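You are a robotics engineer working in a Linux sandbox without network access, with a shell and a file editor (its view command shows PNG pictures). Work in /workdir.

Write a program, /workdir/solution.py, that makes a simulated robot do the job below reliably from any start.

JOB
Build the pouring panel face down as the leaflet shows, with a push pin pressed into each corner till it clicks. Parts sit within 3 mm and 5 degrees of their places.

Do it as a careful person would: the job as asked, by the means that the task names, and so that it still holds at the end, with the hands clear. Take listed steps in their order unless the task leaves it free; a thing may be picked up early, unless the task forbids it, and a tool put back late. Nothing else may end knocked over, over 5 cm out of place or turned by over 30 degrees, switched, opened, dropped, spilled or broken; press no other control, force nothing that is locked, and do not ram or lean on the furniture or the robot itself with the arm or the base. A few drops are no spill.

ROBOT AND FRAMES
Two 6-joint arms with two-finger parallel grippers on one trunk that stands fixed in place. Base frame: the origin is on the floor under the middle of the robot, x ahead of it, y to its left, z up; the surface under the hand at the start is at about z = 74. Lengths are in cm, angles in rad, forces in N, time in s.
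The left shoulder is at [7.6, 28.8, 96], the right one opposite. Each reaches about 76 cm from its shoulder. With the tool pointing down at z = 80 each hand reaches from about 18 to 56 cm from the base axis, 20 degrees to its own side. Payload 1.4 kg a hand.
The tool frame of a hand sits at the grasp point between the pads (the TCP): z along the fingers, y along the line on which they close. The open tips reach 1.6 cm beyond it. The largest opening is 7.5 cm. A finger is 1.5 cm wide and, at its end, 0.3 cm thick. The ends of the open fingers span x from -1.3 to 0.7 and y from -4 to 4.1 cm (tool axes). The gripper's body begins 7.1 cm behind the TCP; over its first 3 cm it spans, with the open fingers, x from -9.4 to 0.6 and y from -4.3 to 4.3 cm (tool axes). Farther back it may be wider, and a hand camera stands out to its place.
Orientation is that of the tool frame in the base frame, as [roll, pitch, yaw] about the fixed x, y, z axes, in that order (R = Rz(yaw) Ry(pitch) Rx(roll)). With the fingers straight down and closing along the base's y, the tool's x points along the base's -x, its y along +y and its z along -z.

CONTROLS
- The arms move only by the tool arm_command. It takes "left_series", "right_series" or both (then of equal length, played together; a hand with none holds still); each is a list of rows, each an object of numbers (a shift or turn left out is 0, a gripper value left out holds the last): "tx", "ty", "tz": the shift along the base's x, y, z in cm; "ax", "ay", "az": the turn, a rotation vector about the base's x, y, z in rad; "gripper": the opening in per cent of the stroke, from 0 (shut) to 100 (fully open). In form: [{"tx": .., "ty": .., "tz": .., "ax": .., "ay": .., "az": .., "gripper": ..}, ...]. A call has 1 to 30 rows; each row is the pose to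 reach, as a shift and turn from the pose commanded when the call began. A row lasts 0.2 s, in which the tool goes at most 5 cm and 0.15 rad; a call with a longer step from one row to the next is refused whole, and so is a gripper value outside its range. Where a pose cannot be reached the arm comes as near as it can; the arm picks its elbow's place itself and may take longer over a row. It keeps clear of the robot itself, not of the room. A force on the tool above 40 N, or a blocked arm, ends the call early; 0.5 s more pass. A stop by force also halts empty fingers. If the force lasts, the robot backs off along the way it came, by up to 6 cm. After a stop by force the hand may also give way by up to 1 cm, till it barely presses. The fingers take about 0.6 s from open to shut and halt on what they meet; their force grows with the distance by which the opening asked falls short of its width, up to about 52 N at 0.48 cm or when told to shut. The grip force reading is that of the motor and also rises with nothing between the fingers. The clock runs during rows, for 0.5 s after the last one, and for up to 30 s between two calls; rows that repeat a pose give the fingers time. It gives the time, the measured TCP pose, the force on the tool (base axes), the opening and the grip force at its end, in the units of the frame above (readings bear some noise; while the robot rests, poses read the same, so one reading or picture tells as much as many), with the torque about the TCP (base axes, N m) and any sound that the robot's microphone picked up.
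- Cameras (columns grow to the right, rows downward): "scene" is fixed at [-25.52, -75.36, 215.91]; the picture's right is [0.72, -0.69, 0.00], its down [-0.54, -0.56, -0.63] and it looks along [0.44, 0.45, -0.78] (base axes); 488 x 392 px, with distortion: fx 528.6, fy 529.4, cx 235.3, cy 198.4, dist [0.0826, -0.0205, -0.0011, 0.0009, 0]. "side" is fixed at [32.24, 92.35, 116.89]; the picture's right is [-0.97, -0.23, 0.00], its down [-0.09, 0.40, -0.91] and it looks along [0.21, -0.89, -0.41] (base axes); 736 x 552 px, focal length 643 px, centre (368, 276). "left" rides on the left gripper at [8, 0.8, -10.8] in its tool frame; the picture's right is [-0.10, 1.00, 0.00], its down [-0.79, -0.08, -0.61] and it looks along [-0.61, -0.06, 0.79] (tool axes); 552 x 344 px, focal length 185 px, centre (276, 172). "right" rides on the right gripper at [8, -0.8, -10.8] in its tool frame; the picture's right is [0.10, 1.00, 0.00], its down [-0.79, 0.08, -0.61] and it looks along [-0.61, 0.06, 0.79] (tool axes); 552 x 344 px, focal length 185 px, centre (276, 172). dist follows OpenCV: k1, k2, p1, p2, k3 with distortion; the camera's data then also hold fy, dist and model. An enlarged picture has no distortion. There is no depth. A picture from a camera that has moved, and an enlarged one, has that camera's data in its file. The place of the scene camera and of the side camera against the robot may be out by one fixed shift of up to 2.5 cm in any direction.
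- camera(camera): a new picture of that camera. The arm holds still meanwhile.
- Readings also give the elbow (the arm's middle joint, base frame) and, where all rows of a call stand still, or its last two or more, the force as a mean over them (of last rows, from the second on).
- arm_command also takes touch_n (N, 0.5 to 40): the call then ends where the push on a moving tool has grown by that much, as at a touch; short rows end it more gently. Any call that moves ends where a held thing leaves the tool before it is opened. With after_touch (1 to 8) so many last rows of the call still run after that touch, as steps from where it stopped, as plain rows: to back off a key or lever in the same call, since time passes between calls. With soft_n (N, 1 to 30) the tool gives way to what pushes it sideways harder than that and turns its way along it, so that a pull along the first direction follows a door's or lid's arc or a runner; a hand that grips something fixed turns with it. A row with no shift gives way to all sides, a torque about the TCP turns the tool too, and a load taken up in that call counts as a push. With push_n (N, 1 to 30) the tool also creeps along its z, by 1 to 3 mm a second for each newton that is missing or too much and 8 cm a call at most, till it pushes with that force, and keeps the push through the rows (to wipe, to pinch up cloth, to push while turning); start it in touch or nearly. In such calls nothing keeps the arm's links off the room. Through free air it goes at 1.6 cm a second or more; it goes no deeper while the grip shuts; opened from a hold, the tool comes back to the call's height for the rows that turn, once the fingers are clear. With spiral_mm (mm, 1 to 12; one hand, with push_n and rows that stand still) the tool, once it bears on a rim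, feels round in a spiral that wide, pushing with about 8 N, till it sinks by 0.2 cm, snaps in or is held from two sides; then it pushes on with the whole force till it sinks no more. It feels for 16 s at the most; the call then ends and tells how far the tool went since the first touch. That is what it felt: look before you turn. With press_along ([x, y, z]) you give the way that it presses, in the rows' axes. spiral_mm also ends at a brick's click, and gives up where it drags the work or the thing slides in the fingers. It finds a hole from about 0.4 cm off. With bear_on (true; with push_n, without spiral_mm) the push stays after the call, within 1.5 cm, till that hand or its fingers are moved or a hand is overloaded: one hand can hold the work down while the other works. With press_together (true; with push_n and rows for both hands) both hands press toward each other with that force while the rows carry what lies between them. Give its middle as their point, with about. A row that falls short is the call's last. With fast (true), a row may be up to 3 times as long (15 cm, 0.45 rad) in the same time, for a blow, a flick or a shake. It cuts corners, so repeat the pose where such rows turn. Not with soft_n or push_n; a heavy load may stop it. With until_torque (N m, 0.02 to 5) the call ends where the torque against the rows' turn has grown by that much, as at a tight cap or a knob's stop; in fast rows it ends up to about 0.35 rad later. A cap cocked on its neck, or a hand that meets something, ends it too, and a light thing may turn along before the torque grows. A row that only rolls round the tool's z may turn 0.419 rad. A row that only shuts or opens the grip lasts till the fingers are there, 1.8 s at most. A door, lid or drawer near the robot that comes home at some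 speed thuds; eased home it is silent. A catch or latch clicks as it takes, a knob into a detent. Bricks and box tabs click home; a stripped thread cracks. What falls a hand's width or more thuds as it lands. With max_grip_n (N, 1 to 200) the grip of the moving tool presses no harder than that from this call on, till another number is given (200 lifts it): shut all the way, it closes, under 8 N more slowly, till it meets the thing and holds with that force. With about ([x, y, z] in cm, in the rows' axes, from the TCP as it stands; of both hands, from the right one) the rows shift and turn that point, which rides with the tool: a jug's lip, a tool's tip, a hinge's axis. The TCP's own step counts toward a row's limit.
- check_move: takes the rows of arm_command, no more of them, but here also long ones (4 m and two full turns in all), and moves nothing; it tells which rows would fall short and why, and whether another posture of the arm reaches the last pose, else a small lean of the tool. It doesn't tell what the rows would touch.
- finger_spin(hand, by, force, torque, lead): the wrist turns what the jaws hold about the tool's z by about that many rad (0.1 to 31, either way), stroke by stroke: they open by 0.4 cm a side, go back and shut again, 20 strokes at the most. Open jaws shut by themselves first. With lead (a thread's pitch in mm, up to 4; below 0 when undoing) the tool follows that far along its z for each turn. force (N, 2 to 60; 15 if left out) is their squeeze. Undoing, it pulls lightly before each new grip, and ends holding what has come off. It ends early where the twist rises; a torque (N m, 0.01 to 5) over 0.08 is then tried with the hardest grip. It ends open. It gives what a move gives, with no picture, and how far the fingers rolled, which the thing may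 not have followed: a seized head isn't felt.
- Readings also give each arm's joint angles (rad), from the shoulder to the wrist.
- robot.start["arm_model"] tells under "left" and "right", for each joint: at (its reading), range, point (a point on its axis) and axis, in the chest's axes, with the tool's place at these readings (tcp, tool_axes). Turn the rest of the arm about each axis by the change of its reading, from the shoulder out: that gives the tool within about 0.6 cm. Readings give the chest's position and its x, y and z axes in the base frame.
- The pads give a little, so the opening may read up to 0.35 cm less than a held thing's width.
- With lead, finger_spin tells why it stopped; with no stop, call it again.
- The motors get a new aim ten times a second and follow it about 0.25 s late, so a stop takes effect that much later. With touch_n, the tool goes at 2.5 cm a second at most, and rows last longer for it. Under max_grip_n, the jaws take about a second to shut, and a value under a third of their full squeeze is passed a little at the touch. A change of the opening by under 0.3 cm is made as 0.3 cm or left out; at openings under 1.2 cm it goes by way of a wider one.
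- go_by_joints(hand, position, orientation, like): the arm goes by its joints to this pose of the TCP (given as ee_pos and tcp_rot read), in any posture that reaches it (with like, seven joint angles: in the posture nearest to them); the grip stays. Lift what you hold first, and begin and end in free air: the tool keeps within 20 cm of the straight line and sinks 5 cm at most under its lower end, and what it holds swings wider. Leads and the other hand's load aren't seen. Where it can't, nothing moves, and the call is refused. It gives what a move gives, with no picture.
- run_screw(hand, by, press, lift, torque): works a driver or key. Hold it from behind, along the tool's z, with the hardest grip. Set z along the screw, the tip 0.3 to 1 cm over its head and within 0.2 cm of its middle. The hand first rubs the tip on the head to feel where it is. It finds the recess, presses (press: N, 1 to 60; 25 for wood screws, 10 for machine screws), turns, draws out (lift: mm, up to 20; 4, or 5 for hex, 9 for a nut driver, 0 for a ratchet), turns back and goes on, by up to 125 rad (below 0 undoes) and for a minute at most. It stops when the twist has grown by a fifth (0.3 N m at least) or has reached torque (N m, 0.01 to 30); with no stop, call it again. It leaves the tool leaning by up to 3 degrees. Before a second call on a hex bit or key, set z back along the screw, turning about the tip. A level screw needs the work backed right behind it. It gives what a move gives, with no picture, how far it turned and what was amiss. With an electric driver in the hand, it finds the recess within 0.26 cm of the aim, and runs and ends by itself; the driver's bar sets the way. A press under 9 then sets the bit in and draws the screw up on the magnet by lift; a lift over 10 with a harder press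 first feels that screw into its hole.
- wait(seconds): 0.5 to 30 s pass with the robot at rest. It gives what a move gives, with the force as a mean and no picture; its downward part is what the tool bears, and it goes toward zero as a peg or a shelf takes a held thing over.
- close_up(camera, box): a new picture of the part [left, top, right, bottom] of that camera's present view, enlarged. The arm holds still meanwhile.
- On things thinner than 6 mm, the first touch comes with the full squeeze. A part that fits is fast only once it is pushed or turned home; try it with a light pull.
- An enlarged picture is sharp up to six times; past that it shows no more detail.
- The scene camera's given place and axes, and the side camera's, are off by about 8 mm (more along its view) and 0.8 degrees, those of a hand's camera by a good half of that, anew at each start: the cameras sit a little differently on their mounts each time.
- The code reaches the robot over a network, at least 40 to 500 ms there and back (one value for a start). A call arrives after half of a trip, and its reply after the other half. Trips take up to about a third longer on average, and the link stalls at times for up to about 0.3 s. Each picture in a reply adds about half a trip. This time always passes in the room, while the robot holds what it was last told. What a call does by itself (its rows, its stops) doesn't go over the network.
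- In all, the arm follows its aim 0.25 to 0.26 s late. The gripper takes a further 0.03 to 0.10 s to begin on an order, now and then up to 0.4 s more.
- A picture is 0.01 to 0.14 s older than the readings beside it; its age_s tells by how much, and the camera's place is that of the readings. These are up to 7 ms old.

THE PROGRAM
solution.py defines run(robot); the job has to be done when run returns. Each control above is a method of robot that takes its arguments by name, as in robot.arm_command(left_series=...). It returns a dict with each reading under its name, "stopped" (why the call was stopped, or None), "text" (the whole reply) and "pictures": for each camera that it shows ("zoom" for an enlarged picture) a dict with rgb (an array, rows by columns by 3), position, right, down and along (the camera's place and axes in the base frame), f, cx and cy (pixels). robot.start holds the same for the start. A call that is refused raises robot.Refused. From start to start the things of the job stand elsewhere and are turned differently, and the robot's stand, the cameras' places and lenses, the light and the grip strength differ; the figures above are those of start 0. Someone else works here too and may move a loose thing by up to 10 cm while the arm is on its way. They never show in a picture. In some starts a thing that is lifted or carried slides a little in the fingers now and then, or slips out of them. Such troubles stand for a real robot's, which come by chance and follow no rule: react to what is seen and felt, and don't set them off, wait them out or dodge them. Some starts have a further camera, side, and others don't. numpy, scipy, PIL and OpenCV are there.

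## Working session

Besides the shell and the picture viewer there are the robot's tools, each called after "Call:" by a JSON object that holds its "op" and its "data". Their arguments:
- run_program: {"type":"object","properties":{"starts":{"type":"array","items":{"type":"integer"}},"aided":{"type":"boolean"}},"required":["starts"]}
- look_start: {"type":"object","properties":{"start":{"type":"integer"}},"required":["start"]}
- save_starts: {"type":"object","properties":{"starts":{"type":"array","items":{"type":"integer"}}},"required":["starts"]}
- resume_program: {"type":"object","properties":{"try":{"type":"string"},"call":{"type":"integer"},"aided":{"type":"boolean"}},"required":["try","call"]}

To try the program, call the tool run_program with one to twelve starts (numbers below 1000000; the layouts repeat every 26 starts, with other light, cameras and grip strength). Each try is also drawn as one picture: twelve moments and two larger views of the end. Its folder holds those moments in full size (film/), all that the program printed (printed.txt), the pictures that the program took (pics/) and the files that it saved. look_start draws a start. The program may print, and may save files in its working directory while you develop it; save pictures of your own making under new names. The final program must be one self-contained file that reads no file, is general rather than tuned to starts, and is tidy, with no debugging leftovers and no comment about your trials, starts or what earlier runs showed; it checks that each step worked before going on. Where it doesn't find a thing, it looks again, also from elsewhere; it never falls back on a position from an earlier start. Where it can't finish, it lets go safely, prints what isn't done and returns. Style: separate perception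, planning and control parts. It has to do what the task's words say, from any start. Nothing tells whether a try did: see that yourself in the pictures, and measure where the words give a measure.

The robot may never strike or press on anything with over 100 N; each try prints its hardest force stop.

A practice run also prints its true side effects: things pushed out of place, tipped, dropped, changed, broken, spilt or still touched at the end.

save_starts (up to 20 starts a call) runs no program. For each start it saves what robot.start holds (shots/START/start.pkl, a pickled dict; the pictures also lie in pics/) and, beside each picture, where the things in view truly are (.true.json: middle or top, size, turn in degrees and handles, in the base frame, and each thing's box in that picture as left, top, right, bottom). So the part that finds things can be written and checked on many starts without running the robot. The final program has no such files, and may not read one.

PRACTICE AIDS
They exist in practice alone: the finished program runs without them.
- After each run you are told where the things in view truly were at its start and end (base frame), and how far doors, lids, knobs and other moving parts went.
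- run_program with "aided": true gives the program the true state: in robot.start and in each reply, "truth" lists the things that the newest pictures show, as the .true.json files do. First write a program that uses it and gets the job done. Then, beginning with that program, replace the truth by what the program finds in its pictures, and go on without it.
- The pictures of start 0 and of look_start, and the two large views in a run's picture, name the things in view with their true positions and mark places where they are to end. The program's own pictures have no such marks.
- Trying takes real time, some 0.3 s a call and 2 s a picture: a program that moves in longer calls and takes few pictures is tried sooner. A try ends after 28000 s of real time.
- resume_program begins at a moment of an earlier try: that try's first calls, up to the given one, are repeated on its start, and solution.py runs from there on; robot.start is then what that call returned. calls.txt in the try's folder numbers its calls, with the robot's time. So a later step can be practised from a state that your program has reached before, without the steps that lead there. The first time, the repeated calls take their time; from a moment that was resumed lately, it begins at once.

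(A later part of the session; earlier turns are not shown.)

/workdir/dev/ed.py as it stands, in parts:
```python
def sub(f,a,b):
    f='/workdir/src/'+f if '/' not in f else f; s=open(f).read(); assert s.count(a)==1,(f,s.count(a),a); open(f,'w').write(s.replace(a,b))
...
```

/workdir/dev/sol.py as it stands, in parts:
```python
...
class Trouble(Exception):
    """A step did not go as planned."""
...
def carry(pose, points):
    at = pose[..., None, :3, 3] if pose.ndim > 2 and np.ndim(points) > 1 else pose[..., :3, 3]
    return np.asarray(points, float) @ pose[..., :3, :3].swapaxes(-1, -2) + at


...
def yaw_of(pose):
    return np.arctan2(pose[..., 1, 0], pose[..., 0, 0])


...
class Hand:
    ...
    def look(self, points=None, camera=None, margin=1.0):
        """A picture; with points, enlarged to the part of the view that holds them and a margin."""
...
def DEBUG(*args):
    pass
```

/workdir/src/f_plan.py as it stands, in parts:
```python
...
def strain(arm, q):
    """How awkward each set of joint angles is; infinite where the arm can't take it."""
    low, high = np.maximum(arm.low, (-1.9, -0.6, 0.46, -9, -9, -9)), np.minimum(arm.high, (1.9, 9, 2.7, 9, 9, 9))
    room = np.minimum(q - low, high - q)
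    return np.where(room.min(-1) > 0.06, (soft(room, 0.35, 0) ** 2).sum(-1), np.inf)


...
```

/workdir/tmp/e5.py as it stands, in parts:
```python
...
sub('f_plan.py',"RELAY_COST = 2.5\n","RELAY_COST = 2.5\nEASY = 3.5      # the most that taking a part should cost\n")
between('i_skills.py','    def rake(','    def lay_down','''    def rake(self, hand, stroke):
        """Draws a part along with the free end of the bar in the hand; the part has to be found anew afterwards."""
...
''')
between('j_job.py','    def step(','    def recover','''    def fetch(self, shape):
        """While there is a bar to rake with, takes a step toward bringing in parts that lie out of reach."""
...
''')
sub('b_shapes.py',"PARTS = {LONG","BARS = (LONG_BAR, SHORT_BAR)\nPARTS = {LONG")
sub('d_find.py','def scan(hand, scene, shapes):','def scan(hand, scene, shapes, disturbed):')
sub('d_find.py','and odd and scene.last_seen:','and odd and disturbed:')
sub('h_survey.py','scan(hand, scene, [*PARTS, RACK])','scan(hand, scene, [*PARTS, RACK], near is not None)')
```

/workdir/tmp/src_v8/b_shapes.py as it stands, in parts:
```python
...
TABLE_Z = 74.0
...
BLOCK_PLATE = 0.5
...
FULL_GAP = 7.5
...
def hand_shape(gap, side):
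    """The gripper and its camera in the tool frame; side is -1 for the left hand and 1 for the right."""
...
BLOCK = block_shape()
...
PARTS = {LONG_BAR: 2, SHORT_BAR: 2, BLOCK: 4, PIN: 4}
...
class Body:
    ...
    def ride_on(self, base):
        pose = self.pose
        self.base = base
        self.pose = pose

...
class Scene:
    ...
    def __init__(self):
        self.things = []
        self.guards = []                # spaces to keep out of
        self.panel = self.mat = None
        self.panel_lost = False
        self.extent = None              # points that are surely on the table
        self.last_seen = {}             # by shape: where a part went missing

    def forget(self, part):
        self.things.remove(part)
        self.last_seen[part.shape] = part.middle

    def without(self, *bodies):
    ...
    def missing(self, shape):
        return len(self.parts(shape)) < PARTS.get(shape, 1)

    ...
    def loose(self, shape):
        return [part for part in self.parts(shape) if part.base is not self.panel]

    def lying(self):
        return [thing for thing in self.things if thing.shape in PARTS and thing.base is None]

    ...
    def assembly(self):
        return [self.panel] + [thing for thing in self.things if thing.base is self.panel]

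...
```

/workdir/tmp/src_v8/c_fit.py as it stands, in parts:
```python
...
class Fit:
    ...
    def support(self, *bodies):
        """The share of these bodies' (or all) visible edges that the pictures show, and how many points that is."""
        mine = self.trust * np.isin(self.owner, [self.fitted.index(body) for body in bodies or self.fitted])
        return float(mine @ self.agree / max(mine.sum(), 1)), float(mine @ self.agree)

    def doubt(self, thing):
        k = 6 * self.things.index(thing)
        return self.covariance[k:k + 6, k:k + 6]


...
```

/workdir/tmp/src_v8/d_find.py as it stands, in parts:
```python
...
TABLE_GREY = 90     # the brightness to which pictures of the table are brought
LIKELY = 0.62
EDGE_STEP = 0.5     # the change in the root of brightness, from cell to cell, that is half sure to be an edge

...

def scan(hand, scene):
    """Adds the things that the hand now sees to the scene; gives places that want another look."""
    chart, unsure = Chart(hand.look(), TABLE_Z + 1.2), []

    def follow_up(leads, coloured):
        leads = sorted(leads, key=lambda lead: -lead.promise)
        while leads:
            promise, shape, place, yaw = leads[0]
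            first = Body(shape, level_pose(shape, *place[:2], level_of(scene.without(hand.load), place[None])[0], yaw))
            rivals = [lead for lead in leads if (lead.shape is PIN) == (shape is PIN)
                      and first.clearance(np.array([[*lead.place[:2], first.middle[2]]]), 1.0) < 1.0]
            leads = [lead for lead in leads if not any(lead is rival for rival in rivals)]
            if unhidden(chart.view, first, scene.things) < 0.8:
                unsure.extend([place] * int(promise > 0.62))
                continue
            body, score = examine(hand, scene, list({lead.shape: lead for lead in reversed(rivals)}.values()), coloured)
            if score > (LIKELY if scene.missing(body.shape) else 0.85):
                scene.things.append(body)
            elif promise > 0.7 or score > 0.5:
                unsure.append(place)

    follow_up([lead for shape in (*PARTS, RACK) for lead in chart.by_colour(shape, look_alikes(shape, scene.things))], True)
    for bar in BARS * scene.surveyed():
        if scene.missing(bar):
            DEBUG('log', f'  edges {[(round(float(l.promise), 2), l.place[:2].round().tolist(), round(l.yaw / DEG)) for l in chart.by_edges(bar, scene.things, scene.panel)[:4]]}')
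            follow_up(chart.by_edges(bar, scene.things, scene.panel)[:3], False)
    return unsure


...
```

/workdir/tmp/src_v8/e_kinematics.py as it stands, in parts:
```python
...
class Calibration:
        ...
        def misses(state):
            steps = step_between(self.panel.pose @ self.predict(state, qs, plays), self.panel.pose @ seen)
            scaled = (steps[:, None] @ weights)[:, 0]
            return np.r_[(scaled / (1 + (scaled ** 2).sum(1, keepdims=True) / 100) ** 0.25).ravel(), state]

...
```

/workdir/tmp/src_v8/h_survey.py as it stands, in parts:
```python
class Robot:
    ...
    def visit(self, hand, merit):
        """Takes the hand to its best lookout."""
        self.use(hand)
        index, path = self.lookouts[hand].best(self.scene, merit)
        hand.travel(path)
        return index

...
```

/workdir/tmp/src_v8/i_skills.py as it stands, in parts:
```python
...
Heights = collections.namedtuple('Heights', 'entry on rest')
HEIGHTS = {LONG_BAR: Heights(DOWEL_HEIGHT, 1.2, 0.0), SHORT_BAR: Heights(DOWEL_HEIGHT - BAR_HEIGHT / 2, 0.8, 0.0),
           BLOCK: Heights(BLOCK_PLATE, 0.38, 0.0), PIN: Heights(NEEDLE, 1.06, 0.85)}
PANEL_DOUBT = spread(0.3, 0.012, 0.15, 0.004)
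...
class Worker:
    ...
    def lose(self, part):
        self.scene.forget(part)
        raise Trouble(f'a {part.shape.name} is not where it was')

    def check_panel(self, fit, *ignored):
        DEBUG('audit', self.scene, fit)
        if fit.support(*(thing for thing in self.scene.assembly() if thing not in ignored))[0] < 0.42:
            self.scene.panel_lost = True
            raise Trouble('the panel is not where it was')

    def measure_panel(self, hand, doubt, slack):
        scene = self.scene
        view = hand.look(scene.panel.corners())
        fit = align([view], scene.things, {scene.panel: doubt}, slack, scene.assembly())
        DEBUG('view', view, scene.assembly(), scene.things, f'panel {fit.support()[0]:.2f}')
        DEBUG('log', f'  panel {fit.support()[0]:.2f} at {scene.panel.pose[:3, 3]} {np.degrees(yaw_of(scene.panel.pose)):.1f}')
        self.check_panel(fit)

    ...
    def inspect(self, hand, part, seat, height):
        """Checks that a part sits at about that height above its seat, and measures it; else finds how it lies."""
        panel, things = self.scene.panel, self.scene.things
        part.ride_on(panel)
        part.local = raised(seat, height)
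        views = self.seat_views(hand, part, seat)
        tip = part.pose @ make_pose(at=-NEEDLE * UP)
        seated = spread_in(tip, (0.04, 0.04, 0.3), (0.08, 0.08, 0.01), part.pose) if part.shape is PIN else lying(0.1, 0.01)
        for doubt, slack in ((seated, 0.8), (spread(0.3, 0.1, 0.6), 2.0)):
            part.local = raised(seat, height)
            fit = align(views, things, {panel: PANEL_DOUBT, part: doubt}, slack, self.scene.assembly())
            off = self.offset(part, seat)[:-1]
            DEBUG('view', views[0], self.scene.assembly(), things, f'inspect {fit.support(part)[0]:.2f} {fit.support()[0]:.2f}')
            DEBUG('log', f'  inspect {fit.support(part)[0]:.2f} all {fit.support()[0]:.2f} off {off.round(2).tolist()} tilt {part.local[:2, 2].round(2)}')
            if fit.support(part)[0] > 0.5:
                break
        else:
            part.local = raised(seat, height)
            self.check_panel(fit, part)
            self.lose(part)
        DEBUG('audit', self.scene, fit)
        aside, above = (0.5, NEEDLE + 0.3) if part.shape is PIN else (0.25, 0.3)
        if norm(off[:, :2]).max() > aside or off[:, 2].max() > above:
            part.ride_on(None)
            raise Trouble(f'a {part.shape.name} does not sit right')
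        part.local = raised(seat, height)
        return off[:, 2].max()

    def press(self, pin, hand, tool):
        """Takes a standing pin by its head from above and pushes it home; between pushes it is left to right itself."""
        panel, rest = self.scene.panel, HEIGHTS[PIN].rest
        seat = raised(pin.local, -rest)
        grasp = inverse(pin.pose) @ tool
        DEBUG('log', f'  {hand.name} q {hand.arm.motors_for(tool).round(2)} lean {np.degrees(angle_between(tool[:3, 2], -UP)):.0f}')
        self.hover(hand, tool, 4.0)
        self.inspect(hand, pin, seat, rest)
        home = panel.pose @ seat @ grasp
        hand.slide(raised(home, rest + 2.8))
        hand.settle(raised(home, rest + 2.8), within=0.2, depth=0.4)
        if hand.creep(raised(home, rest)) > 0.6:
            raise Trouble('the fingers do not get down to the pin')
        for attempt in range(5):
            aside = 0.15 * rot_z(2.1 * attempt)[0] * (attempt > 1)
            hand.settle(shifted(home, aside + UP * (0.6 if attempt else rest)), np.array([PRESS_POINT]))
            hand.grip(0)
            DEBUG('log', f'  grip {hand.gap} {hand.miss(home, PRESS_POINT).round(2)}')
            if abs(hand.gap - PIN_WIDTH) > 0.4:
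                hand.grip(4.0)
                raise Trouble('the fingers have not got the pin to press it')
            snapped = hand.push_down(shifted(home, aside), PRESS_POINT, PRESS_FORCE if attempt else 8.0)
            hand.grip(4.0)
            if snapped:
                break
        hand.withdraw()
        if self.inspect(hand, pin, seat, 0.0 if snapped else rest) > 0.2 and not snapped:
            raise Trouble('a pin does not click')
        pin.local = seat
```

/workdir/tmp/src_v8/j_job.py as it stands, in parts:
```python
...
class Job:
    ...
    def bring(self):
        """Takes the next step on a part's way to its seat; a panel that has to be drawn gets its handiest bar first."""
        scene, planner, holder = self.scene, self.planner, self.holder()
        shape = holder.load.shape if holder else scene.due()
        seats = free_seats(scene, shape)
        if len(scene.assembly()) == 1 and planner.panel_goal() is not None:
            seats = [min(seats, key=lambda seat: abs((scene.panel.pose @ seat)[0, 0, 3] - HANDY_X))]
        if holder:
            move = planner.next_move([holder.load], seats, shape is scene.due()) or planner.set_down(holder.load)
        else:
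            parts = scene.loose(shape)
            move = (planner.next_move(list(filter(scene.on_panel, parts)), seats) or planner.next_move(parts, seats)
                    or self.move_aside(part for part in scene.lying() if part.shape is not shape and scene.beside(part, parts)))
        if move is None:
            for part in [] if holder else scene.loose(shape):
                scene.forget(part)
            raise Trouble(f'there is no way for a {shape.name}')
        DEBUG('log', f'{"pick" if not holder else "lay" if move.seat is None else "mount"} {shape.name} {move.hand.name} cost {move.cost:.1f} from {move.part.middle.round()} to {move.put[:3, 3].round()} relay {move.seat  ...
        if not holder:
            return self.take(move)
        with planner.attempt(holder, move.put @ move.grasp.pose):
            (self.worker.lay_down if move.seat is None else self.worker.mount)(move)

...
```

```bash
cd /workdir; cat src/f_plan.py
```

```text
# ================================================================= planning

# By how much an arm may go back, to its left and up as it leaves a place and before it comes to the next.
DETOURS = ((), (0, 0, 4), (0, 0, 8), (6, 0, 8), (-6, 0, 10), (2, 6, 4), (2, -6, 4), (12, 0, 12), (0, 0, 18),
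           (16, 0, 18), (24, 0, 14))


def strain(arm, q):
    """How awkward each set of joint angles is; infinite where the arm can't take it."""
    low, high = np.maximum(arm.low, (-1.9, -0.6, 0.46, -9, -9, -9)), np.minimum(arm.high, (1.9, 9, 2.7, 9, 9, 9))
    room = np.minimum(q - low, high - q)
    return np.where(room.min(-1) > 0.06, (soft(room, 0.35, 0) ** 2).sum(-1), np.inf)


def outline(hand, gap=None):
    """Points all over the hand and its load, in the tool frame."""
    points = hand_shape(round(hand.gap if gap is None else gap, 1), hand.arm.side).skin
    return points if hand.load is None else np.vstack([points, carry(hand.load.local, hand.load.shape.skin)])


def route(scene, hand, goal, gap=None):
    """Joint angles to pass through on a clear way to the goal, or None."""
    arm, points = hand.arm, outline(hand, gap)

    def room(tool):
        return scene.clearance(carry(tool, points), hand.load)

    def drawn_back(q, back, aside, up):
        pose = arm.frames(q)[-1]
        out = unit((pose[:3, 3] - arm.root) * (1, 1, 0))
        return arm.bounded(arm.solve(shifted(pose, up * UP + aside * np.cross(UP, out) - back * out)))

    def clear(path):
        tools = arm.tool(np.vstack([np.linspace(a, b, 60) for a, b in zip(path, path[1:])]))
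        steps = step_between(tools[:-1], tools[1:])
        gone = np.r_[0, np.cumsum(norm(steps[:, :3]) + 15 * norm(steps[:, 3:]))]
        margins = np.minimum(1.3, np.minimum(first + 0.3 * gone, last + 0.3 * (gone[-1] - gone)) - 0.6)
        samples = np.random.default_rng(0).permutation(np.unique(gone // 1.5, return_index=True)[1])
        return all(room(tools[k]) > margins[k] for k in samples)

    first, last = room(arm.tool(hand.q)), room(arm.tool(goal))
    for detour in DETOURS:
        path = [hand.q, drawn_back(hand.q, *detour), drawn_back(goal, *detour), goal] if detour else [hand.q, goal]
        if clear(path):
            return path[1:]
    return None


class Lookouts:
    """Poses all over one arm's range from which its camera can look at the table."""

    def __init__(self, hand):
        self.hand = hand
        draw = functools.partial(np.random.default_rng(0).uniform, size=4000)
        heading, out = hand.arm.side * draw(-0.8, 1.3), draw(20, 56)
        at = np.c_[hand.arm.root[:2] + out[:, None] * np.c_[np.cos(heading), np.sin(heading)], draw(82, 110)]
        tools = tool_pose(at, heading + draw(-2, 2), draw(-38, 55) * DEG) @ make_pose(rot_x(draw(-0.25, 0.25)))
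        q = hand.arm.solve(tools)
        self.q = q[strain(hand.arm, q) < 0.6]

    def sight(self, points):
        """How well each point is seen from each lookout, from 0 to 1."""
        lens = View(self.hand.lens, self.hand.camera())
        free = lens.cover(self.hand.in_view(lens.camera), 6) == 0
        free[:8] = free[-8:] = free[:, :8] = free[:, -8:] = False
        cameras = self.hand.arm.tool(self.q) @ self.hand.arm.mount()
        local = carry(inverse(cameras), points)
        pixels = local[..., :2] / np.maximum(local[..., 2:], 1e-3) * lens.focal + lens.centre
        column, row = np.moveaxis(np.clip(pixels, 0, lens.size - 1).astype(int), -1, 0)
        far = norm(local)
        steep = (cameras[:, None, 2, 3] - points[:, 2]) / far
        return free[row, column] * soft(steep, 0.42, 0.72) * soft(far, 75, 42)

    def best(self, scene, merit):
        """The best lookout that the arm has a clear way to: its index and that way."""
        points = outline(self.hand)
        for k in np.argsort(-merit)[:np.sum(merit > 0)]:
            if scene.clearance(carry(self.hand.arm.tool(self.q[k]), points), self.hand.load) > 1.5:
                path = route(scene, self.hand, self.q[k])
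                if path is not None:
                    return k, path
        raise Trouble('there is no place to look from')


HOVER = 5.5
RELAY_COST = 2.5
EASY = 3.5      # the most that taking a part should cost
FAR = 57.0      # from an arm; a part beyond this is near the end of its reach
RUN_UP = 1.4    # from a rake to the part, as a stroke begins
HANDY_X = 42.0
PRESS_POINT = np.array([-0.1, 0, 0.42])
PRESS_FORCE = 26.0


# A tool pose in a part's frame, the part's width there, and the opening to come with. A final grasp will do for
# mounting the part, an exact one allows no leeway, and one with a tilt is for setting the part down at that tilt.
Grasp = collections.namedtuple('Grasp', 'pose width opening cost final exact tilt', defaults=(True, False, None))


def pads_on(point, yaw, lean, depth):
    """The tool pose whose pads hold a point, with the lowest corner of their tips that far below it."""
    rot = tool_pose((0, 0, 0), yaw, lean)[:3, :3]
    tip, inward = rot @ (0.14, 0, FINGER_TIP), rot @ (-0.2, 0, -0.98)
    lowest = min((rot @ (x, 0, FINGER_TIP))[2] for x in (0.73, -0.45))
    return make_pose(rot, point - tip - inward * (lowest + depth - tip[2]) / inward[2])


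def bar_grasps(shape):
    """To mount a bar it is held near one end, so that the camera sees that end's hole and its dowel."""
    hole = shape.bounds[1][0] - BAR_HALF_WIDTH
    return [Grasp(flat_pose(0, 0, 0, flip) @ pads_on((along - hole, 0, 1.0), 0, lean * DEG, 0.7), 2 * BAR_HALF_WIDTH, 4.2,
                  (lean - 8) ** 2 / 2500 + {6: 0.0, 7.5: 0.6}.get(along, 0.1), 4 < along < 8)
            for flip in (0, np.pi) for along in (2.8, 4.5, 6, 7.5, hole) for lean in range(-25, 46, 10)]


def block_grasps():
    """The plate lies on the bars at the end, so to mount it the pads take it over its foot, and only just."""
    holds = [(side, 0.7, 0.35) for side in range(4)] + [(side, -1.9, 0.6) for side in range(2)]
    return [Grasp(pads_on((along * (1 - side % 2), along * (side % 2), 1.65), side * np.pi / 2, lean * DEG, depth),
                  2 * BLOCK_HALF, FULL_GAP, (lean - 5) ** 2 / 2500 + 0.5 * (along < 0), along > 0)
            for side, along, depth in holds for lean in range(-25, 46, 10)]


def pin_grasps():
    """A lying pin is taken by its head, with the tool leaning so far that it can then hold the pin upright.

    Where the fingers can't get at it from the sides, it is taken from end to end to be laid elsewhere.
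    """
    pin = lying_pin(0, 0, 0, 0)
    head, middle = carry(pin, PIN_HEAD), carry(pin, np.mean(PIN.bounds, 0))
    final = {(0, -38): 0.1, (0, -35): 0.0, (0, -30): 0.2, (180, 45): 12.0}
    ways = {(yaw, lean): (lean - 5) ** 2 / 5000 for yaw in (0, 180) for lean in range(-25, 46, 10)} | final
    across = [Grasp(inverse(pin) @ pads_on(head, yaw * DEG, lean * DEG, 0.75), PIN_WIDTH, 3.5, cost, (yaw, lean) in final)
              for (yaw, lean), cost in ways.items()]
    lengthwise = [Grasp(inverse(pin) @ pads_on(middle, yaw * DEG, lean * DEG, 0.9), PIN_HEIGHT + NEEDLE, 6.2,
                        1.5 + (lean - 5) ** 2 / 5000, final=False, exact=True)
                  for yaw in (-90, 90) for lean in range(-15, 46, 10)]
    return across + lengthwise


def bar_turns(shape):
    """A bar on its side or its back is rolled so far that it falls onto its next side when it is let go."""
    for roll, to, lift in ((90, 38, 0.2), (-90, -38, 0.2), (180, 118, 0.5), (180, 242, 0.5)):
        rest, tilt = (rested(shape, rot_x(angle * DEG)) for angle in (roll, to))
        _, width, height = np.ptp(carry(rest, np.array(shape.bounds)), axis=0)
        for along, flip, lean in itertools.product((0, -3, 3), (0, np.pi), range(-15, 36, 10)):
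            pose = inverse(rest) @ pads_on((along, 0, height - 0.45), flip, lean * DEG, 0.45)
            cost = (lean - 5) ** 2 / 2500 + abs(along) / 5
            yield rest[2, :3], Grasp(pose, width, width + 1.1, cost, False, True, raised(tilt, lift))


def block_turns():
    """A block on its back is taken by its foot and stood on its side, or first laid elsewhere as it is."""
    rest = rested(BLOCK, rot_x(np.pi))
    for foot, tilt, heading in (((1.22, 0.5, 0.45), rot_x(266 * DEG), 90), ((0.5, 1.22, 0.45), rot_y(94 * DEG), 0)):
        for flip, lean in itertools.product((0, 180), (-45, -40, -35, 0, 15, 30, 45, 50)):
            pose = inverse(rest) @ pads_on(carry(rest, foot), (heading + flip) * DEG, lean * DEG, 0.55)
            cost, put = (0.0, rested(BLOCK, tilt)) if abs(lean) > 30 else (5.0, rest)
            yield rest[2, :3], Grasp(pose, 3.15, 4.6, cost, False, True, put)


GRASPS = {LONG_BAR: bar_grasps(LONG_BAR), SHORT_BAR: bar_grasps(SHORT_BAR), BLOCK: block_grasps(), PIN: pin_grasps()}
TURNS = {LONG_BAR: [*bar_turns(LONG_BAR)], SHORT_BAR: [*bar_turns(SHORT_BAR)], BLOCK: [*block_turns()], PIN: []}


def grasps_for(part):
    """The grasps for a part as it lies: those that turn it over if it needs that."""
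    return [grasp for up, grasp in TURNS[part.shape] if up @ part.pose[2, :3] > 0.75] or GRASPS[part.shape]


# For each seat, in the panel's frame, the poses that are equally right there.
SEATS = {LONG_BAR: [flat_pose(x, 0, 0, np.array([-0.5, 0.5]) * np.pi) for x in DOWELS[:2, 0]],
         SHORT_BAR: [flat_pose(0, y, 0, np.array([0, np.pi])) for y in DOWELS[1:3, 1]],
         BLOCK: [flat_pose(*DOWELS[k], DOWEL_HEIGHT, np.array([np.pi + k * np.pi / 2])) @ make_pose(at=-BLOCK_HOLE)
                 for k in range(4)],
         PIN: [flat_pose(x, y, DOWEL_HEIGHT, np.arange(0, 360, 10) * DEG) for x, y in DOWELS]}


def free_seats(scene, shape):
    taken = [part.local[:3, 3] for part in scene.parts(shape) if part.base is scene.panel]
    return [seat for seat in SEATS[shape] if all(norm(seat[0, :3, 3] - place) > 3 for place in taken)]


def backed(tool, by):
    """The tool pose drawn up by so much, within the plane of its pads."""
    across = tool[..., :3, 1]
    return shifted(tool, by * unit(UP - across * across[..., 2:]))


def hand_fits(scene, arm, tool, opening, *ignored):
    """Whether the open hand is clear there and on its way down; the tips may come down to a surface."""
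    skin = hand_shape(opening, arm.side).skin
    tips = skin[:, 2] > -1.25
    return all(scene.clearance(carry(backed(tool, up), skin[~tips]), *ignored) > 0.55
               and scene.clearance(carry(backed(tool, up + 0.55), skin[tips]), *ignored) > 0.25
               for up in (0, 1.5, 3.5))


def leeway(part):
    """Poses a little off a part's own, for which a grasp still takes it, and what they cost."""
    if part.shape is PIN:
        roll, turn = grid((0, -7, 7, -14, 14, -20, 20), (0, -9, 9, -18, 18))
        about, rot = PIN_HEAD, rot_x(turn * DEG) @ rot_z(roll * DEG)
        cost, lift = (roll / 12) ** 2 + np.abs(turn) / 12, 0.024 * np.abs(roll)
    elif part.shape is BLOCK:
        turn = np.array([0, -8, 8, -15, 15])
        about, rot, cost, lift = np.zeros(3), rot_z(turn * DEG), np.abs(turn) / 12, 0 * turn
    else:
        roll = np.array([0, -6, 6, -12, 12])
        about, rot, cost, lift = UP, rot_x(roll * DEG), np.abs(roll) / 10, 0.035 * np.abs(roll)
    return raised(part.pose @ make_pose(rot, about) @ make_pose(at=-about), lift), cost


def rake_poses(bar, grip, part, way):
    """Poses of a bar that is held at grip, with its other end low behind a part; and what each costs."""
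    end = -np.sign(grip[0, 3])
    options = grid((-1, 1), np.array([0, 6, 12, 18, 26, 34]) * DEG, np.arange(-60, 61, 10) * DEG, (3.2, 1.5))
    side, slope, roll, beyond = np.compress(options[1] * options[3] < 1.1, options, axis=1)
    rot = rot_z(np.arctan2(way[1], way[0]) + side * np.pi / 2) @ rot_y(end * slope) @ rot_x(roll)
    behind = ((part.middle - part.corners()) @ way).max() + BAR_HALF_WIDTH + RUN_UP
    blade = np.outer(end * (bar.shape.bounds[1][0] - beyond), (1, 0, 0)) + UP
    poses = make_pose(rot, part.middle - behind * way) @ make_pose(at=-blade)
    lowest = carry(poses, np.vstack(bar.shape.corners))[..., 2].min(1)
    return raised(poses, TABLE_Z + 0.45 - lowest), 2 * slope + 1.5 * np.abs(roll) - 0.6 * beyond


Move = collections.namedtuple('Move', 'cost part hand grasp take put seat')
Stroke = collections.namedtuple('Stroke', 'cost move part start shift')


def cheapest_of(options):
    return min(filter(None, options), key=lambda option: option.cost, default=None)


class Planner:
    """Finds the cheapest way for a part to a seat, laying it down to take it anew up to twice on the way."""

    def __init__(self, scene, hands):
        self.scene, self.hands = scene, hands
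        self.failures = {hand: [] for hand in hands}     # tool poses

    @contextlib.contextmanager
    def attempt(self, hand, tool):
        """Remembers where a hand was working if the enclosed step fails."""
        self.failures[hand].append(tool)
        yield
        self.failures[hand].pop()

    def effort(self, hand, tools):
        """The strain of working at each tool pose and of coming to it; more where a step has failed before."""
        arm = hand.arm
        cost = np.maximum(*(strain(arm, arm.motors_for(backed(tools, by), rough=True)) for by in (0, HOVER)))
        for failed in self.failures[hand]:
            cost += 2 * np.exp(-((tools - failed) ** 2 * (2, 2, 2, 0.1)).sum((-1, -2)))
        return cost

    def distance(self, places):
        """How far each place is from the nearer arm."""
        return np.min([norm((places - hand.arm.root)[..., :2]) for hand in self.hands], axis=0)

    def spots(self, part):
        """Places, as frames, with level room for a part all round: not before the panel, and on it only if it is due."""
        scene, relief = self.scene, Relief(self.scene.without(part))
        x, y, yaw = np.random.default_rng(0).uniform((20, -55, 0), (62, 62, 2 * np.pi), (30000, 3)).T
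        places = np.c_[x, y, relief.heights[relief.cells(np.c_[x, y, 0 * x])]]
        frames = flat_pose(*places.T, yaw)
        points = carry(frames @ level_pose(part.shape), part.shape.skin[::7])
        cells, berth = relief.cells(points), 1.2 if part.shape in BARS else 1.8
        level = relief.around(berth)[cells].max(1) - relief.around(berth, cv2.erode)[cells].min(1) < 0.1
        hull = ConvexHull(scene.extent).equations
        on_table = (places[:, 2] < TABLE_Z + 0.05) & ((places[:, :2] @ hull[:, :2].T + hull[:, 2]).max(1) < -2.5)
        on_panel = (np.abs(places[:, 2] - PANEL_Z) < 0.1) & (part.shape is scene.due() and part.pose[2, 2] > -0.5)
        x, y, _ = np.moveaxis(carry(inverse(scene.panel.pose), points), -1, 0)
        before = ((x < -PANEL_HALF[0]) & (np.abs(y) < PANEL_HALF[1] + 2)).any(1)
        return frames[level & (on_table | on_panel) & ~before & (self.distance(places) < FAR - 2)][:2500]

    def plan(self, part, seats, relays):
        """The first move of the cheapest way with one of these numbers of relays, or None."""
        scene, held = self.scene, part.base in self.hands
        if (part.base.grasp if held else grasps_for(part)[0]).tilt is not None:
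            return self.set_down(part)
        pairs = [(hand, grasp) for hand in self.hands for grasp in GRASPS[part.shape]]
        starts, start_cost = leeway(part)
        if held:
            pairs.append((part.base, self.present_grasp(part)))
            starts, start_cost = starts[:1], start_cost[:1]
        seats = np.vstack(seats)
        goals = scene.panel.pose @ seats
        poses = np.vstack([starts, goals] + ([self.spots(part) @ level_pose(part.shape)] if any(relays) else []))
        begin, end, spots = np.split(np.arange(len(poses)), np.cumsum([len(starts), len(goals)]))
        cost = np.array([self.effort(hand, poses @ grasp.pose) + grasp.cost / 2 for hand, grasp in pairs])
        cost[:, begin] += start_cost
        cost[np.ix_([grasp.exact for _, grasp in pairs], begin[1:])] = np.inf
        cost[:, end] += 0.1 * (PANEL_HALF[0] - (goals - scene.panel.pose)[:, 0, 3])
        cost[:, spots] += 0.004 * norm(poses[spots, :2, 3] - scene.panel.pose[:2, 3])
        cost[np.ix_([not grasp.final for _, grasp in pairs], end)] = np.inf
        if held:
            cost[:, 0] = np.r_[np.full(len(pairs) - 1, np.inf), 0]
        checked = {(len(pairs) - 1, 0)} if held else set()
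        for _ in range(1500):
            total, chain = self.cheapest(cost, begin, end, spots, relays)
            if not np.isfinite(total):
                return None
            for pair, pose in [step for step in chain if step not in checked]:
                hand, grasp = pairs[pair]
                if not hand_fits(scene, hand.arm, poses[pose] @ grasp.pose, grasp.opening, part):
                    cost[pair, pose] = np.inf
                    break
                checked.add((pair, pose))
            else:
                (pair, first), (_, second) = chain[:2]
                hand, grasp = pairs[pair]
                seat = seats[second - len(starts)] if len(chain) == 2 else None
                return Move(total, part, hand, grasp, poses[first] @ grasp.pose, poses[second], seat)
        return None

    @staticmethod
    def present_grasp(part):
        """How a part is held; it still does for mounting if it is much like one of the grasps for that."""
        pose, planned = inverse(part.local), part.base.grasp
        steps = step_between(pose, np.array([grasp.pose for grasp in GRASPS[part.shape] if grasp.final]))
        final = planned.final and np.any((norm(steps[:, :3]) < 1.3) & (norm(steps[:, 3:]) < 0.45))
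        return planned._replace(pose=pose, cost=0.0, final=final)

    @staticmethod
    def cheapest(cost, begin, end, spots, relays):
        """The cheapest chain of (pair, pose) through the table of costs, and its total."""
        arrive, leave, between = cost[:, begin].min(1), cost[:, end].min(1), cost[:, spots]
        layers, totals = [], [arrive + leave]
        for _ in range(max(relays) if len(spots) else 0):
            laid = arrive[:, None] + between
            taken = laid.min(0) + RELAY_COST + between
            layers.append((laid, taken))
            arrive = taken.min(1)
            totals.append(arrive + leave)
        totals = np.where(np.isin(range(len(totals)), relays)[:, None], totals, np.inf)
        count, pair = np.unravel_index(totals.argmin(), totals.shape)
        chain = [(pair, end[cost[pair, end].argmin()])]
        for laid, taken in reversed(layers[:count]):
            spot = taken[pair].argmin()
            chain.append((pair, spots[spot]))
            pair = laid[:, spot].argmin()
            chain.append((pair, spots[spot]))
        chain.append((pair, begin[cost[pair, begin].argmin()]))
        return totals.min(), chain[::-1]

    def next_move(self, parts, seats, direct=True):
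        """The cheapest first move of any of these parts; a cheap direct one is looked for first, where that is allowed."""
        for relays in ([0], [0, 1, 2]) if direct else ([1, 2],):
            move = cheapest_of(self.plan(part, seats, relays) for part in parts)
            if any(relays) or (move and move.cost < 2 * RELAY_COST):
                return move

    def set_down(self, part):
        """The easiest move that lays a part down anywhere, tilted as its grasp asks or else as it is held; or None."""
        spots, moves, options = self.spots(part), self.holds(part), []
        if part.base in self.hands:
            as_held = raised(rested(part.shape, rot_z(-yaw_of(part.pose)) @ part.pose[:3, :3]), 0.5)
            moves.append(moves[0]._replace(cost=20.0, grasp=moves[0].grasp._replace(tilt=as_held)))
        for move in moves:
            poses = spots @ (level_pose(part.shape) if move.grasp.tilt is None else move.grasp.tilt)
            costs = move.cost + self.effort(move.hand, poses @ move.grasp.pose) + 0.01 * norm(poses[:, :3, 3] - part.middle)
            options += [move._replace(cost=costs[k], put=poses[k]) for k in np.argsort(costs)[:80] if np.isfinite(costs[k])]
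        return next((move for move in sorted(options, key=lambda move: move.cost)
                     if hand_fits(self.scene, move.hand.arm, move.put @ move.grasp.pose, move.grasp.opening, part)), None)

    def press_pose(self, pin, busy):
        """The hand and the tool pose to press a standing pin home: pads on its head, tips over its flange."""
        yaw, lean = grid(np.arange(0, 360, 10) * DEG, np.arange(0, 36, 5) * DEG)
        tools = tool_pose(pin.pose[:3, 3] + 1.85 * UP, yaw, lean) @ make_pose(at=-PRESS_POINT)
        options = []
        for hand in self.hands:
            costs = self.effort(hand, tools) + lean + 0.7 * (hand is not busy)
            for k in np.flatnonzero(np.isfinite(costs)):
                q = hand.arm.motors_for(tools[k])
                lag = hand.arm.lag_for(q, -PRESS_FORCE * UP, PRESS_POINT)
                options.append((costs[k] + strain(hand.arm, q + lag) + 40 * lag[3:] @ lag[3:], hand, tools[k]))
        for cost, hand, tool in sorted(options, key=lambda option: option[0]):
            if np.isfinite(cost) and hand_fits(self.scene, hand.arm, tool, 4.0, pin):
                return hand, tool
        raise Trouble('no hand can press a pin')

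    def takes(self, part, *ignored):
        """The moves that take a part at ease, one for each hand and grasp that will do; the cheapest first."""
        grasps = grasps_for(part)
        starts, start_cost = leeway(part)
        tools = starts @ np.array([grasp.pose for grasp in grasps])[:, None]
        costs = np.array([self.effort(hand, tools) for hand in self.hands]) + start_cost
        costs += [[grasp.cost / 2] for grasp in grasps]
        costs[:, [grasp.exact for grasp in grasps], 1:] = np.inf
        while costs.min() < EASY:
            side, kind, start = best = np.unravel_index(costs.argmin(), costs.shape)
            move = Move(costs[best], part, self.hands[side], grasps[kind], tools[kind, start], part.pose, None)
            costs[best] = np.inf
            if hand_fits(self.scene, move.hand.arm, move.take, move.grasp.opening, part, *ignored):
                costs[side, kind] = np.inf
                yield move

    def holds(self, part):
        """The ways to hold a part: as it is held, or else as it can be taken."""
        if part.base in self.hands:
            return [Move(0.0, part, part.base, self.present_grasp(part), None, None, None)]
        return list(self.takes(part))

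    def within_reach(self, shape, pose):
        """Whether a part could be taken at a pose, once the other loose parts are out of the way."""
        return any(self.takes(Body(shape, pose), *(part for kind in PARTS for part in self.scene.loose(kind))))

    def stranded(self):
        return [part for part in self.scene.lying() if not self.within_reach(part.shape, part.pose)]

    def remoteness(self, part):
        """A map of how far a part would have to slide from each place, around the other things, to be well in reach."""
        relief = Relief(self.scene.without(part, *(hand.load for hand in self.hands)))
        toll = 1.5 * (relief.around(3.6 if part.shape is BLOCK else 2.4) > TABLE_Z + 0.5)
        left = 99.0 * ((self.distance(relief.PLACES) > (54 if part.shape in BARS else 60)) | (toll > 0))
        steps = relief.STEP * np.hypot(*np.indices((5, 5)) - 2)
        for _ in range(45):
            left = np.minimum(left, grey_erosion(left, structure=-steps) + toll)
        return left

    def rake_shifts(self, part, way, remoteness):
        """The rake's shifts along a way that would bring a part nearer or into reach, however it turns; with their gains."""
        turns = np.array((-10, 10) if part.shape in BARS else (0, 60, 120)) * DEG
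        skin, loads = carry(part.pose, part.shape.skin[::3]), [hand.load for hand in self.hands]
        needed, found = min(self.scene.room(skin, part, *loads), 0.6) - 0.1, []
        for length in np.arange(1, 12):
            before, after = (remoteness[Relief.cells(part.middle + far * way)] for far in (0, length))
            if after > before + 6 or self.scene.room(skin + (length + 0.7) * way, part, *loads) < needed:
                break
            if length in (3, 5, 8, 11):
                poses = shifted(swung(part.pose, part.middle, turns), (length - 0.7) * way)
                reached = np.mean([self.within_reach(part.shape, pose) for pose in poses])
                gain = before - after + reached * (3 + 0.6 * after) - 0.1 * length
                found += [(gain, (length + RUN_UP) * way)] if gain > 1 else []
        return found

    def stroke_is_clear(self, stroke):
        """Whether bar and hand are clear of the other things on their way down, along and up."""
        bar, grasp, arm = stroke.move.part, stroke.move.grasp, stroke.move.hand.arm
        points = np.vstack([carry(inverse(grasp.pose), bar.shape.skin), hand_shape(round(grasp.width, 1), arm.side).skin[::2]])
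        along = shifted(stroke.start @ grasp.pose, np.linspace(stroke.shift, 0 * stroke.shift, 7))
        above = [raised(along[-1], 2.5), backed(raised(along[-1], 1.0), HOVER), raised(along[0], HOVER)]
        return all(self.scene.clearance(carry(tool, points), bar, stroke.part) > 0.44 for tool in [*along, *above])

    def best_stroke(self, part, holds):
        """The best stroke at a part, with a bar held by one of these moves; or None."""
        options, remoteness = [], self.remoteness(part)
        heights = Relief(self.scene.without(part, *(move.part for move in holds))).around(0.4)

        def price(move, poses):
            points = carry(poses, move.part.shape.skin[::4])
            fouls = (points[..., 2] < heights[Relief.cells(points)] + 0.4).any(1)
            return np.where(fouls, np.inf, self.effort(move.hand, poses @ move.grasp.pose))

        for way in rot_z(np.arange(0, 360, 10) * DEG)[:, 0]:
            shifts = self.rake_shifts(part, way, remoteness)
            for move in holds if shifts else []:
                poses, costs = rake_poses(move.part, move.grasp.pose, part, way)
                costs += move.cost + 2 * price(move, poses)
                best = [k for k in np.argsort(costs)[:12] if np.isfinite(costs[k])]
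                for gain, shift in shifts if best else []:
                    totals = costs[best] - gain + price(move, shifted(poses[best], shift))
                    options += [Stroke(total, move, part, pose, shift) for total, pose in zip(totals, poses[best]) if total < 2]
        return next(filter(self.stroke_is_clear, sorted(options, key=lambda stroke: stroke.cost)[:4000]), None)

    def strokes(self):
        """The best stroke for each part out of reach; the bar in hand is preferred, and next a bar that is due."""
        bars, strokes = self.scene.loose(LONG_BAR) + self.scene.loose(SHORT_BAR), []
        for part in self.stranded():
            holds = {}
            for bar in [bar for bar in bars if bar is not part]:
                detour = 0 if bar.base else any(hand.load for hand in self.hands) + (bar.shape is not self.scene.due())
                for move in self.holds(bar):
                    near = norm((part.middle - move.hand.arm.root)[:2]) < 86
                    if near and move.grasp.tilt is None and abs(move.grasp.pose[0, 3]) > 4:
                        kind = move.hand, bar.shape, round(abs(move.grasp.pose[0, 3])), *move.grasp.pose[0, :3].round(2) * np.sign(move.grasp.pose[0, 3])
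                        holds[kind] = cheapest_of([holds.get(kind), move._replace(cost=move.cost / 3 + detour)])
            strokes.append(self.best_stroke(part, holds.values()))
        return list(filter(None, strokes))

    def panel_goal(self):
        """Where to draw the panel, or None: on its mat, and so near that the far pins can be pressed firmly."""
        scene, panel = self.scene, self.scene.panel
        far = self.distance(carry(scene.mat.pose, DOWELS @ np.eye(2, 3))).max()
        step = step_between(panel.pose, shifted(scene.mat.pose, (-np.clip(far - 54.5, 0, 4.2), 0, PANEL_Z - TABLE_Z)))
        goal, assembly = panel.pose, scene.assembly()
        needed = min(scene.room(carry(goal, PANEL.skin), *assembly), 0.5) - 0.1
        for pose in (nudged(panel.pose, share * step) for share in np.linspace(0.1, 1, 10)):
            if scene.room(carry(pose, PANEL.skin), *assembly) < needed:
                break
            goal = pose
        return goal if norm(carry(goal, PANEL.skin) - carry(panel.pose, PANEL.skin)).max() > 2.6 else None

    def panel_move(self, goal):
        """The move that draws the panel to a goal by one of the bars on it, or None."""
        options = []
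        for bar in [thing for thing in self.scene.assembly() if thing.shape in BARS]:
            for move in self.takes(bar):
                tool = goal @ inverse(self.scene.panel.pose) @ move.take
                cost = move.cost + self.effort(move.hand, tool) + 0.1 * abs(move.grasp.pose[0, 3])
                if np.isfinite(cost) and hand_fits(self.scene, move.hand.arm, tool, move.grasp.opening, *self.scene.assembly()):
                    options.append(move._replace(cost=cost, put=goal))
        return cheapest_of(options)
```

```bash
cd /workdir; for f in runs/03[5-9]_*/log.txt runs/04*/log.txt; do grep -B2 "TROUBLE.*\(not where\|sit right\)" $f | grep -A1 "inspect" | grep -B1 TROUBLE | sed "s|^|$(dirname $f | cut -c6-) |" | cut -c1-150; done; echo; python3 - <<'E'
import glob,re,numpy as np
for nm in ('long','short','corner','push'):
    v=[]
    for f in glob.glob('/workdir/runs/04*/log.txt')+glob.glob('/workdir/runs/03[5-9]*/log.txt'):
        cur=None
        for l in open(f):
            m=re.match(r'\s*\d+ (mount|press)\s*(\w*)',l)
            if m: cur=m.group(2) or 'push'
            m=re.match(r'\s*\d+\s+inspect (\S+)',l)
            if m and cur==nm: v.append(float(m.group(1)))
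    print(nm,len(v),np.sort(v)[:12],np.median(v))
E
```

```text
037_start17  852   inspect 0.02 all 0.62 off [[0.0, -0.24, 0.92]] tilt [0.09 0.04]
037_start17  852 TROUBLE a push pin is not where it was
037_start4  322   inspect 0.37 all 0.25 off [[0.24, 0.0, 0.31], [0.24, -0.0, 0.17]] tilt [ 0.01 -0.01]
037_start4  322 TROUBLE a short bar is not where it was
042_start70 1394   inspect 0.55 all 0.59 off [[0.4, -0.45, -0.03]] tilt [ 0.24 -0.1 ]
042_start70 1394 TROUBLE a push pin does not sit right
043_start85  675   inspect 0.57 all 0.74 off [[0.46, 0.19, 0.64]] tilt [0.08 0.04]
043_start85  675 TROUBLE a push pin does not sit right
043_start87  589   inspect 0.63 all 0.76 off [[-0.04, 0.02, 0.0], [-0.07, 1.12, -0.01]] tilt [0. 0.]
043_start87  589 TROUBLE a short bar does not sit right

long 100 [0.79 0.8  0.81 0.81 0.82 0.82 0.82 0.83 0.83 0.83 0.83 0.83] 0.85
short 97 [0.34 0.37 0.63 0.73 0.78 0.78 0.81 0.83 0.86 0.87 0.88 0.89] 0.93
corner 180 [0.56 0.82 0.82 0.83 0.83 0.84 0.84 0.84 0.86 0.86 0.87 0.88] 0.94
push 474 [0.   0.02 0.03 0.4  0.5  0.54 0.55 0.55 0.55 0.56 0.56 0.56] 0.79
```

```bash
cd /workdir; cat > tmp/e1.py <<'E'
import sys; sys.path.insert(0,'dev')
from ed import *
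# 1 threshold by turn
sub('d_find.py','''def scan(hand, scene):
    """Adds the things that the hand now sees to the scene; gives places that want another look."""''','''def scan(hand, scene, least):
    """Adds the things that the hand now sees to the scene, a missing part if its likeness is above least.

    Gives places that want another look.
    """''')
sub('d_find.py','''            if score > (LIKELY if scene.missing(body.shape) else 0.85):''','''            if score > (SURE if not scene.missing(body.shape) else least if body.shape in PARTS else LIKELY):''')
sub('d_find.py','LIKELY = 0.62\n','LIKELY, SURE = 0.62, 0.85\n')
sub('h_survey.py','scan(hand, scene):','scan(hand, scene, max(LIKELY, 0.8 - 0.02 * turn)):')
# 2
sub('j_job.py','''            for part in [] if holder else scene.loose(shape):''','''            for part in [] if holder else scene.loose(shape) or scene.lying():''')
sub('f_plan.py','''        self.q = q[strain(hand.arm, q) < 0.6]''','''        lowest = carry(tools, np.vstack(hand_shape(FULL_GAP, hand.arm.side).corners))[..., 2].min(1)
        self.q = q[(strain(hand.arm, q) < 0.6) & (lowest > TABLE_Z + 5.5)]''')
# 3
sub('i_skills.py','Heights(BLOCK_PLATE, 0.38, 0.0)','Heights(BLOCK_PLATE, 0.46, 0.0)')
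# 4
sub('c_fit.py','''    def doubt(self, thing):''','''    def misses(self, body):
        """Whether the pictures show the place of a body well, but not the body."""
        mine = self.trust * (self.owner == self.fitted.index(body))
        return mine.sum() > 50 and mine @ self.agree < 0.36 * mine.sum()

    def doubt(self, thing):''')
sub('b_shapes.py','''        self.panel_lost = False
''','''        self.panel_lost = False
        self.doubted = None             # a part on the panel that wants a second look
''')
sub('b_shapes.py','''        self.things.remove(part)
''','''        self.things.remove(part)
        self.doubted = None if part is self.doubted else self.doubted
''')
sub('i_skills.py','''    def check_panel(self, fit, *ignored):
        DEBUG('audit', self.scene, fit)
        if fit.support(*(thing for thing in self.scene.assembly() if thing not in ignored))[0] < 0.42:
            self.scene.panel_lost = True
            raise Trouble('the panel is not where it was')
''','''    def doubt(self, part):
        """A part that is not seen on its seat gets a second look before it counts as lost."""
        if part is self.scene.doubted:
            self.lose(part)
        self.scene.doubted = self.scene.doubted or part
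        raise Trouble(f'a {part.shape.name} is not to be seen on its seat')

    def check_panel(self, fit, *ignored):
        """Checks that the panel is still there, and so are the corner blocks on it."""
        DEBUG('audit', self.scene, fit)
        things = [thing for thing in self.scene.assembly() if thing not in ignored]
        if fit.support(*things)[0] < 0.42:
            self.scene.panel_lost = True
            raise Trouble('the panel is not where it was')
        for thing in things:
            if thing.shape is BLOCK and fit.misses(thing):
                self.doubt(thing)
''')
sub('i_skills.py','''            self.check_panel(fit, part)
            self.lose(part)
''','''            self.check_panel(fit, part)
            self.doubt(part)
''')
sub('i_skills.py','''    def press(self, pin, hand, tool):''','''    def review(self, part):
        """Looks at a part on its seat again, from close by and from elsewhere."""
        merits = {hand: lookouts.close_sight(part) * (np.abs(lookouts.q - hand.q).max(1) > 0.25)
                  for hand, lookouts in self.robot.lookouts.items()}
        hand = max(merits, key=lambda hand: merits[hand].max())
        self.robot.visit(hand, merits[hand])
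        self.measure_panel(hand, PANEL_DOUBT, 1.5, part)
        self.inspect(hand, part, part.local, 0.0)
        self.scene.doubted = None

    def press(self, pin, hand, tool):''')
sub('i_skills.py','def measure_panel(self, hand, doubt, slack):','def measure_panel(self, hand, doubt, slack, *ignored):')
sub('i_skills.py','''{np.degrees(yaw_of(scene.panel.pose)):.1f}')
        self.check_panel(fit)''','''{np.degrees(yaw_of(scene.panel.pose)):.1f}')
        self.check_panel(fit, *ignored)''')
sub('i_skills.py','''            part.ride_on(None)
            raise Trouble(f'a {part.shape.name} does not sit right')''','''            part.ride_on(None)
            self.scene.doubted = None if part is self.scene.doubted else self.scene.doubted
            raise Trouble(f'a {part.shape.name} does not sit right')''')
E
python3 tmp/e1.py; cat src/e_kinematics.py | sed -n 1,110p
```

```text
# =============================================================== kinematics

SHOULDER_OUT, UPPER_ARM, FOREARM, FOREARM_OFFSET, WRIST = 2.0, 26.4, 24.5, 6.0, 7.4
WRIST_TO_TCP = np.array([4.4, 0.0, 16.63])
STIFFNESS = np.array([80, 80, 75, 10, 10, 10])     # of the motors, in N m / rad
LINK_MASSES = ((1, (0, 0, 13), 1.2), (2, (-5, 0, 12), 1.0), (3, (0, 0, 5), 0.45), (4, (0, 0, 3), 0.35),
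               (5, (0, 0, 8), 0.7))

# What the motors' readings leave out, each with its usual size and its spread.
ZERO, BASE, SAG, PLAY, MOUNT = slice(0, 6), slice(6, 12), slice(12, 16), 16, slice(17, 23)
ERROR_MEAN = np.r_[np.zeros(10), -DEG, 0, np.array([0.05, 0.05, 0.55, 1.1, 0.15]) * DEG, np.zeros(6)]
ERROR_SPREAD = np.r_[np.array([0.5, 0.6, 0.6, 3, 3, 3]) * DEG, 1.2, 0.8, 0.5, np.array([0.3, 0.6, 0.6]) * DEG,
                     np.array([0.03, 0.07, 0.12, 0.35, 0.03]) * DEG, 0.4, 0.4, 0.5, np.full(3, 0.4 * DEG)]


def read_pose(reply, name):
    return make_pose(Rotation.from_euler('xyz', reply[name + '_tcp_rot']).as_matrix(), reply[name + '_ee_pos'])


def tool_pose(at, yaw=0.0, lean=0.0):
    """Fingers down and the camera behind them, facing yaw; lean swings the fingers that way."""
    return make_pose(rot_z(yaw) @ rot_y(-lean) @ np.diag([-1.0, 1.0, -1.0]), at)


class Arm:
    """One arm: as its motors see it (frames, solve), and as it truly stands (links, tool, motors_for)."""

    def __init__(self, name, start):
        model = start['arm_model'][name]
        self.name = name
        self.side = -1 if name == 'left' else 1
        self.low, self.high = np.delete(model['range'], 2, axis=0).T
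        self.root = np.array(start['chest position']) + [*model['point'][0][:2], model['point'][1][2]]
        self.errors = ERROR_MEAN.copy()
        self.nominal_mount = inverse(read_pose(start, name)) @ picture_pose(start['pictures'][name])

    def frames(self, angles):
        q = np.moveaxis(angles, -1, 0)
        steps = (make_pose(rot_z(self.side * q[0]), self.root),
                 make_pose(rot_y(q[1]), (SHOULDER_OUT, 0, 0)),
                 make_pose(rot_y(q[2]), (0, 0, UPPER_ARM)),
                 make_pose(rot_y(q[3]), (-FOREARM_OFFSET, 0, FOREARM)),
                 make_pose(rot_x(self.side * (q[4] - np.pi / 2)), (0, 0, WRIST)),
                 make_pose(rot_z(self.side * q[5])),
                 make_pose(at=WRIST_TO_TCP))
        return list(itertools.accumulate(steps, np.matmul))

    def solve(self, pose, least_bend=0.26):
        """The joint angles for a tool pose, elbow up; where it is too far off, the elbow still keeps that bend."""
        wrist = pose[..., :3, 3] - pose[..., :3, :3] @ WRIST_TO_TCP - self.root
        heading = np.arctan2(wrist[..., 1], wrist[..., 0])
        local = rot_z(-heading) @ pose[..., :3, :3]
        pitch = np.arctan2(local[..., 0, 2], local[..., 2, 2]) % (2 * np.pi)
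        swing = -np.arcsin(np.clip(local[..., 1, 2], -1, 1))
        roll = yaw_of(rot_x(-swing) @ rot_y(-pitch) @ local)
        out = norm(wrist[..., :2]) - SHOULDER_OUT - WRIST * np.sin(pitch)
        up = wrist[..., 2] - WRIST * np.cos(pitch)
        forearm = np.hypot(FOREARM, FOREARM_OFFSET)
        cosine = (out ** 2 + up ** 2 - UPPER_ARM ** 2 - forearm ** 2) / (2 * UPPER_ARM * forearm)
        cosine = np.clip(cosine, -1, np.cos(least_bend))
        bend = np.arccos(cosine)
        shoulder = np.arctan2(out, up) - np.arctan2(forearm * np.sin(bend), UPPER_ARM + forearm * cosine)
        elbow = bend + np.arctan2(FOREARM_OFFSET, FOREARM)
        return np.stack([self.side * heading, shoulder, elbow, pitch - shoulder - elbow,
                         np.pi / 2 + self.side * swing, self.side * roll], -1)

    def bounded(self, q):
        """The nearest joint angles that keep off the stops."""
        return np.clip(q, self.low + 0.03, self.high - 0.03)

    def slack(self, q, errors):
        """How far the links stand from the motors' angles."""
        frames = self.frames(q)
        slack = errors[ZERO] + np.zeros_like(q)
        for joint, give in zip((1, 2, 3, 4), errors[SAG]):
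            axis = frames[4][..., :3, 0] * self.side if joint == 4 else frames[0][..., :3, 1]
            lever = sum(mass * (carry(frames[link], at) - frames[joint][..., :3, 3])
                        for link, at, mass in LINK_MASSES if link >= joint)
            slack[..., joint] += give * 0.098 * (lever[..., 0] * axis[..., 1] - lever[..., 1] * axis[..., 0])
        return slack

    def base_error(self, errors):
        return nudged(make_pose(at=self.root), errors[BASE]) @ make_pose(at=-self.root)

    def links(self, q, play=0.0, errors=None):
        """The true frames; play, from -1 to 1, tells on which side the first joint's gear bears."""
        errors = self.errors if errors is None else errors
        angles = q + self.slack(q, errors)
        angles[..., 0] -= play * errors[PLAY]
        base = self.base_error(errors)
        return [base @ frame for frame in self.frames(angles)]

    def tool(self, q, play=0.0):
        return self.links(q, play)[-1]

    def mount(self, errors=None):
        """The camera's pose in the tool frame."""
        return nudged(self.nominal_mount, (self.errors if errors is None else errors)[MOUNT])

    def motors_for(self, pose, rough=False):
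        angles = self.solve(inverse(self.base_error(self.errors)) @ pose)
        q = angles - self.errors[ZERO]
        return q if rough else angles - self.slack(q, self.errors)

    def slope(self, q, point):
        """How a point of the tool moves with each joint."""
        return (carry(self.frames(q + 1e-4 * np.eye(6))[-1], point) - carry(self.frames(q)[-1], point)) / 1e-4
```

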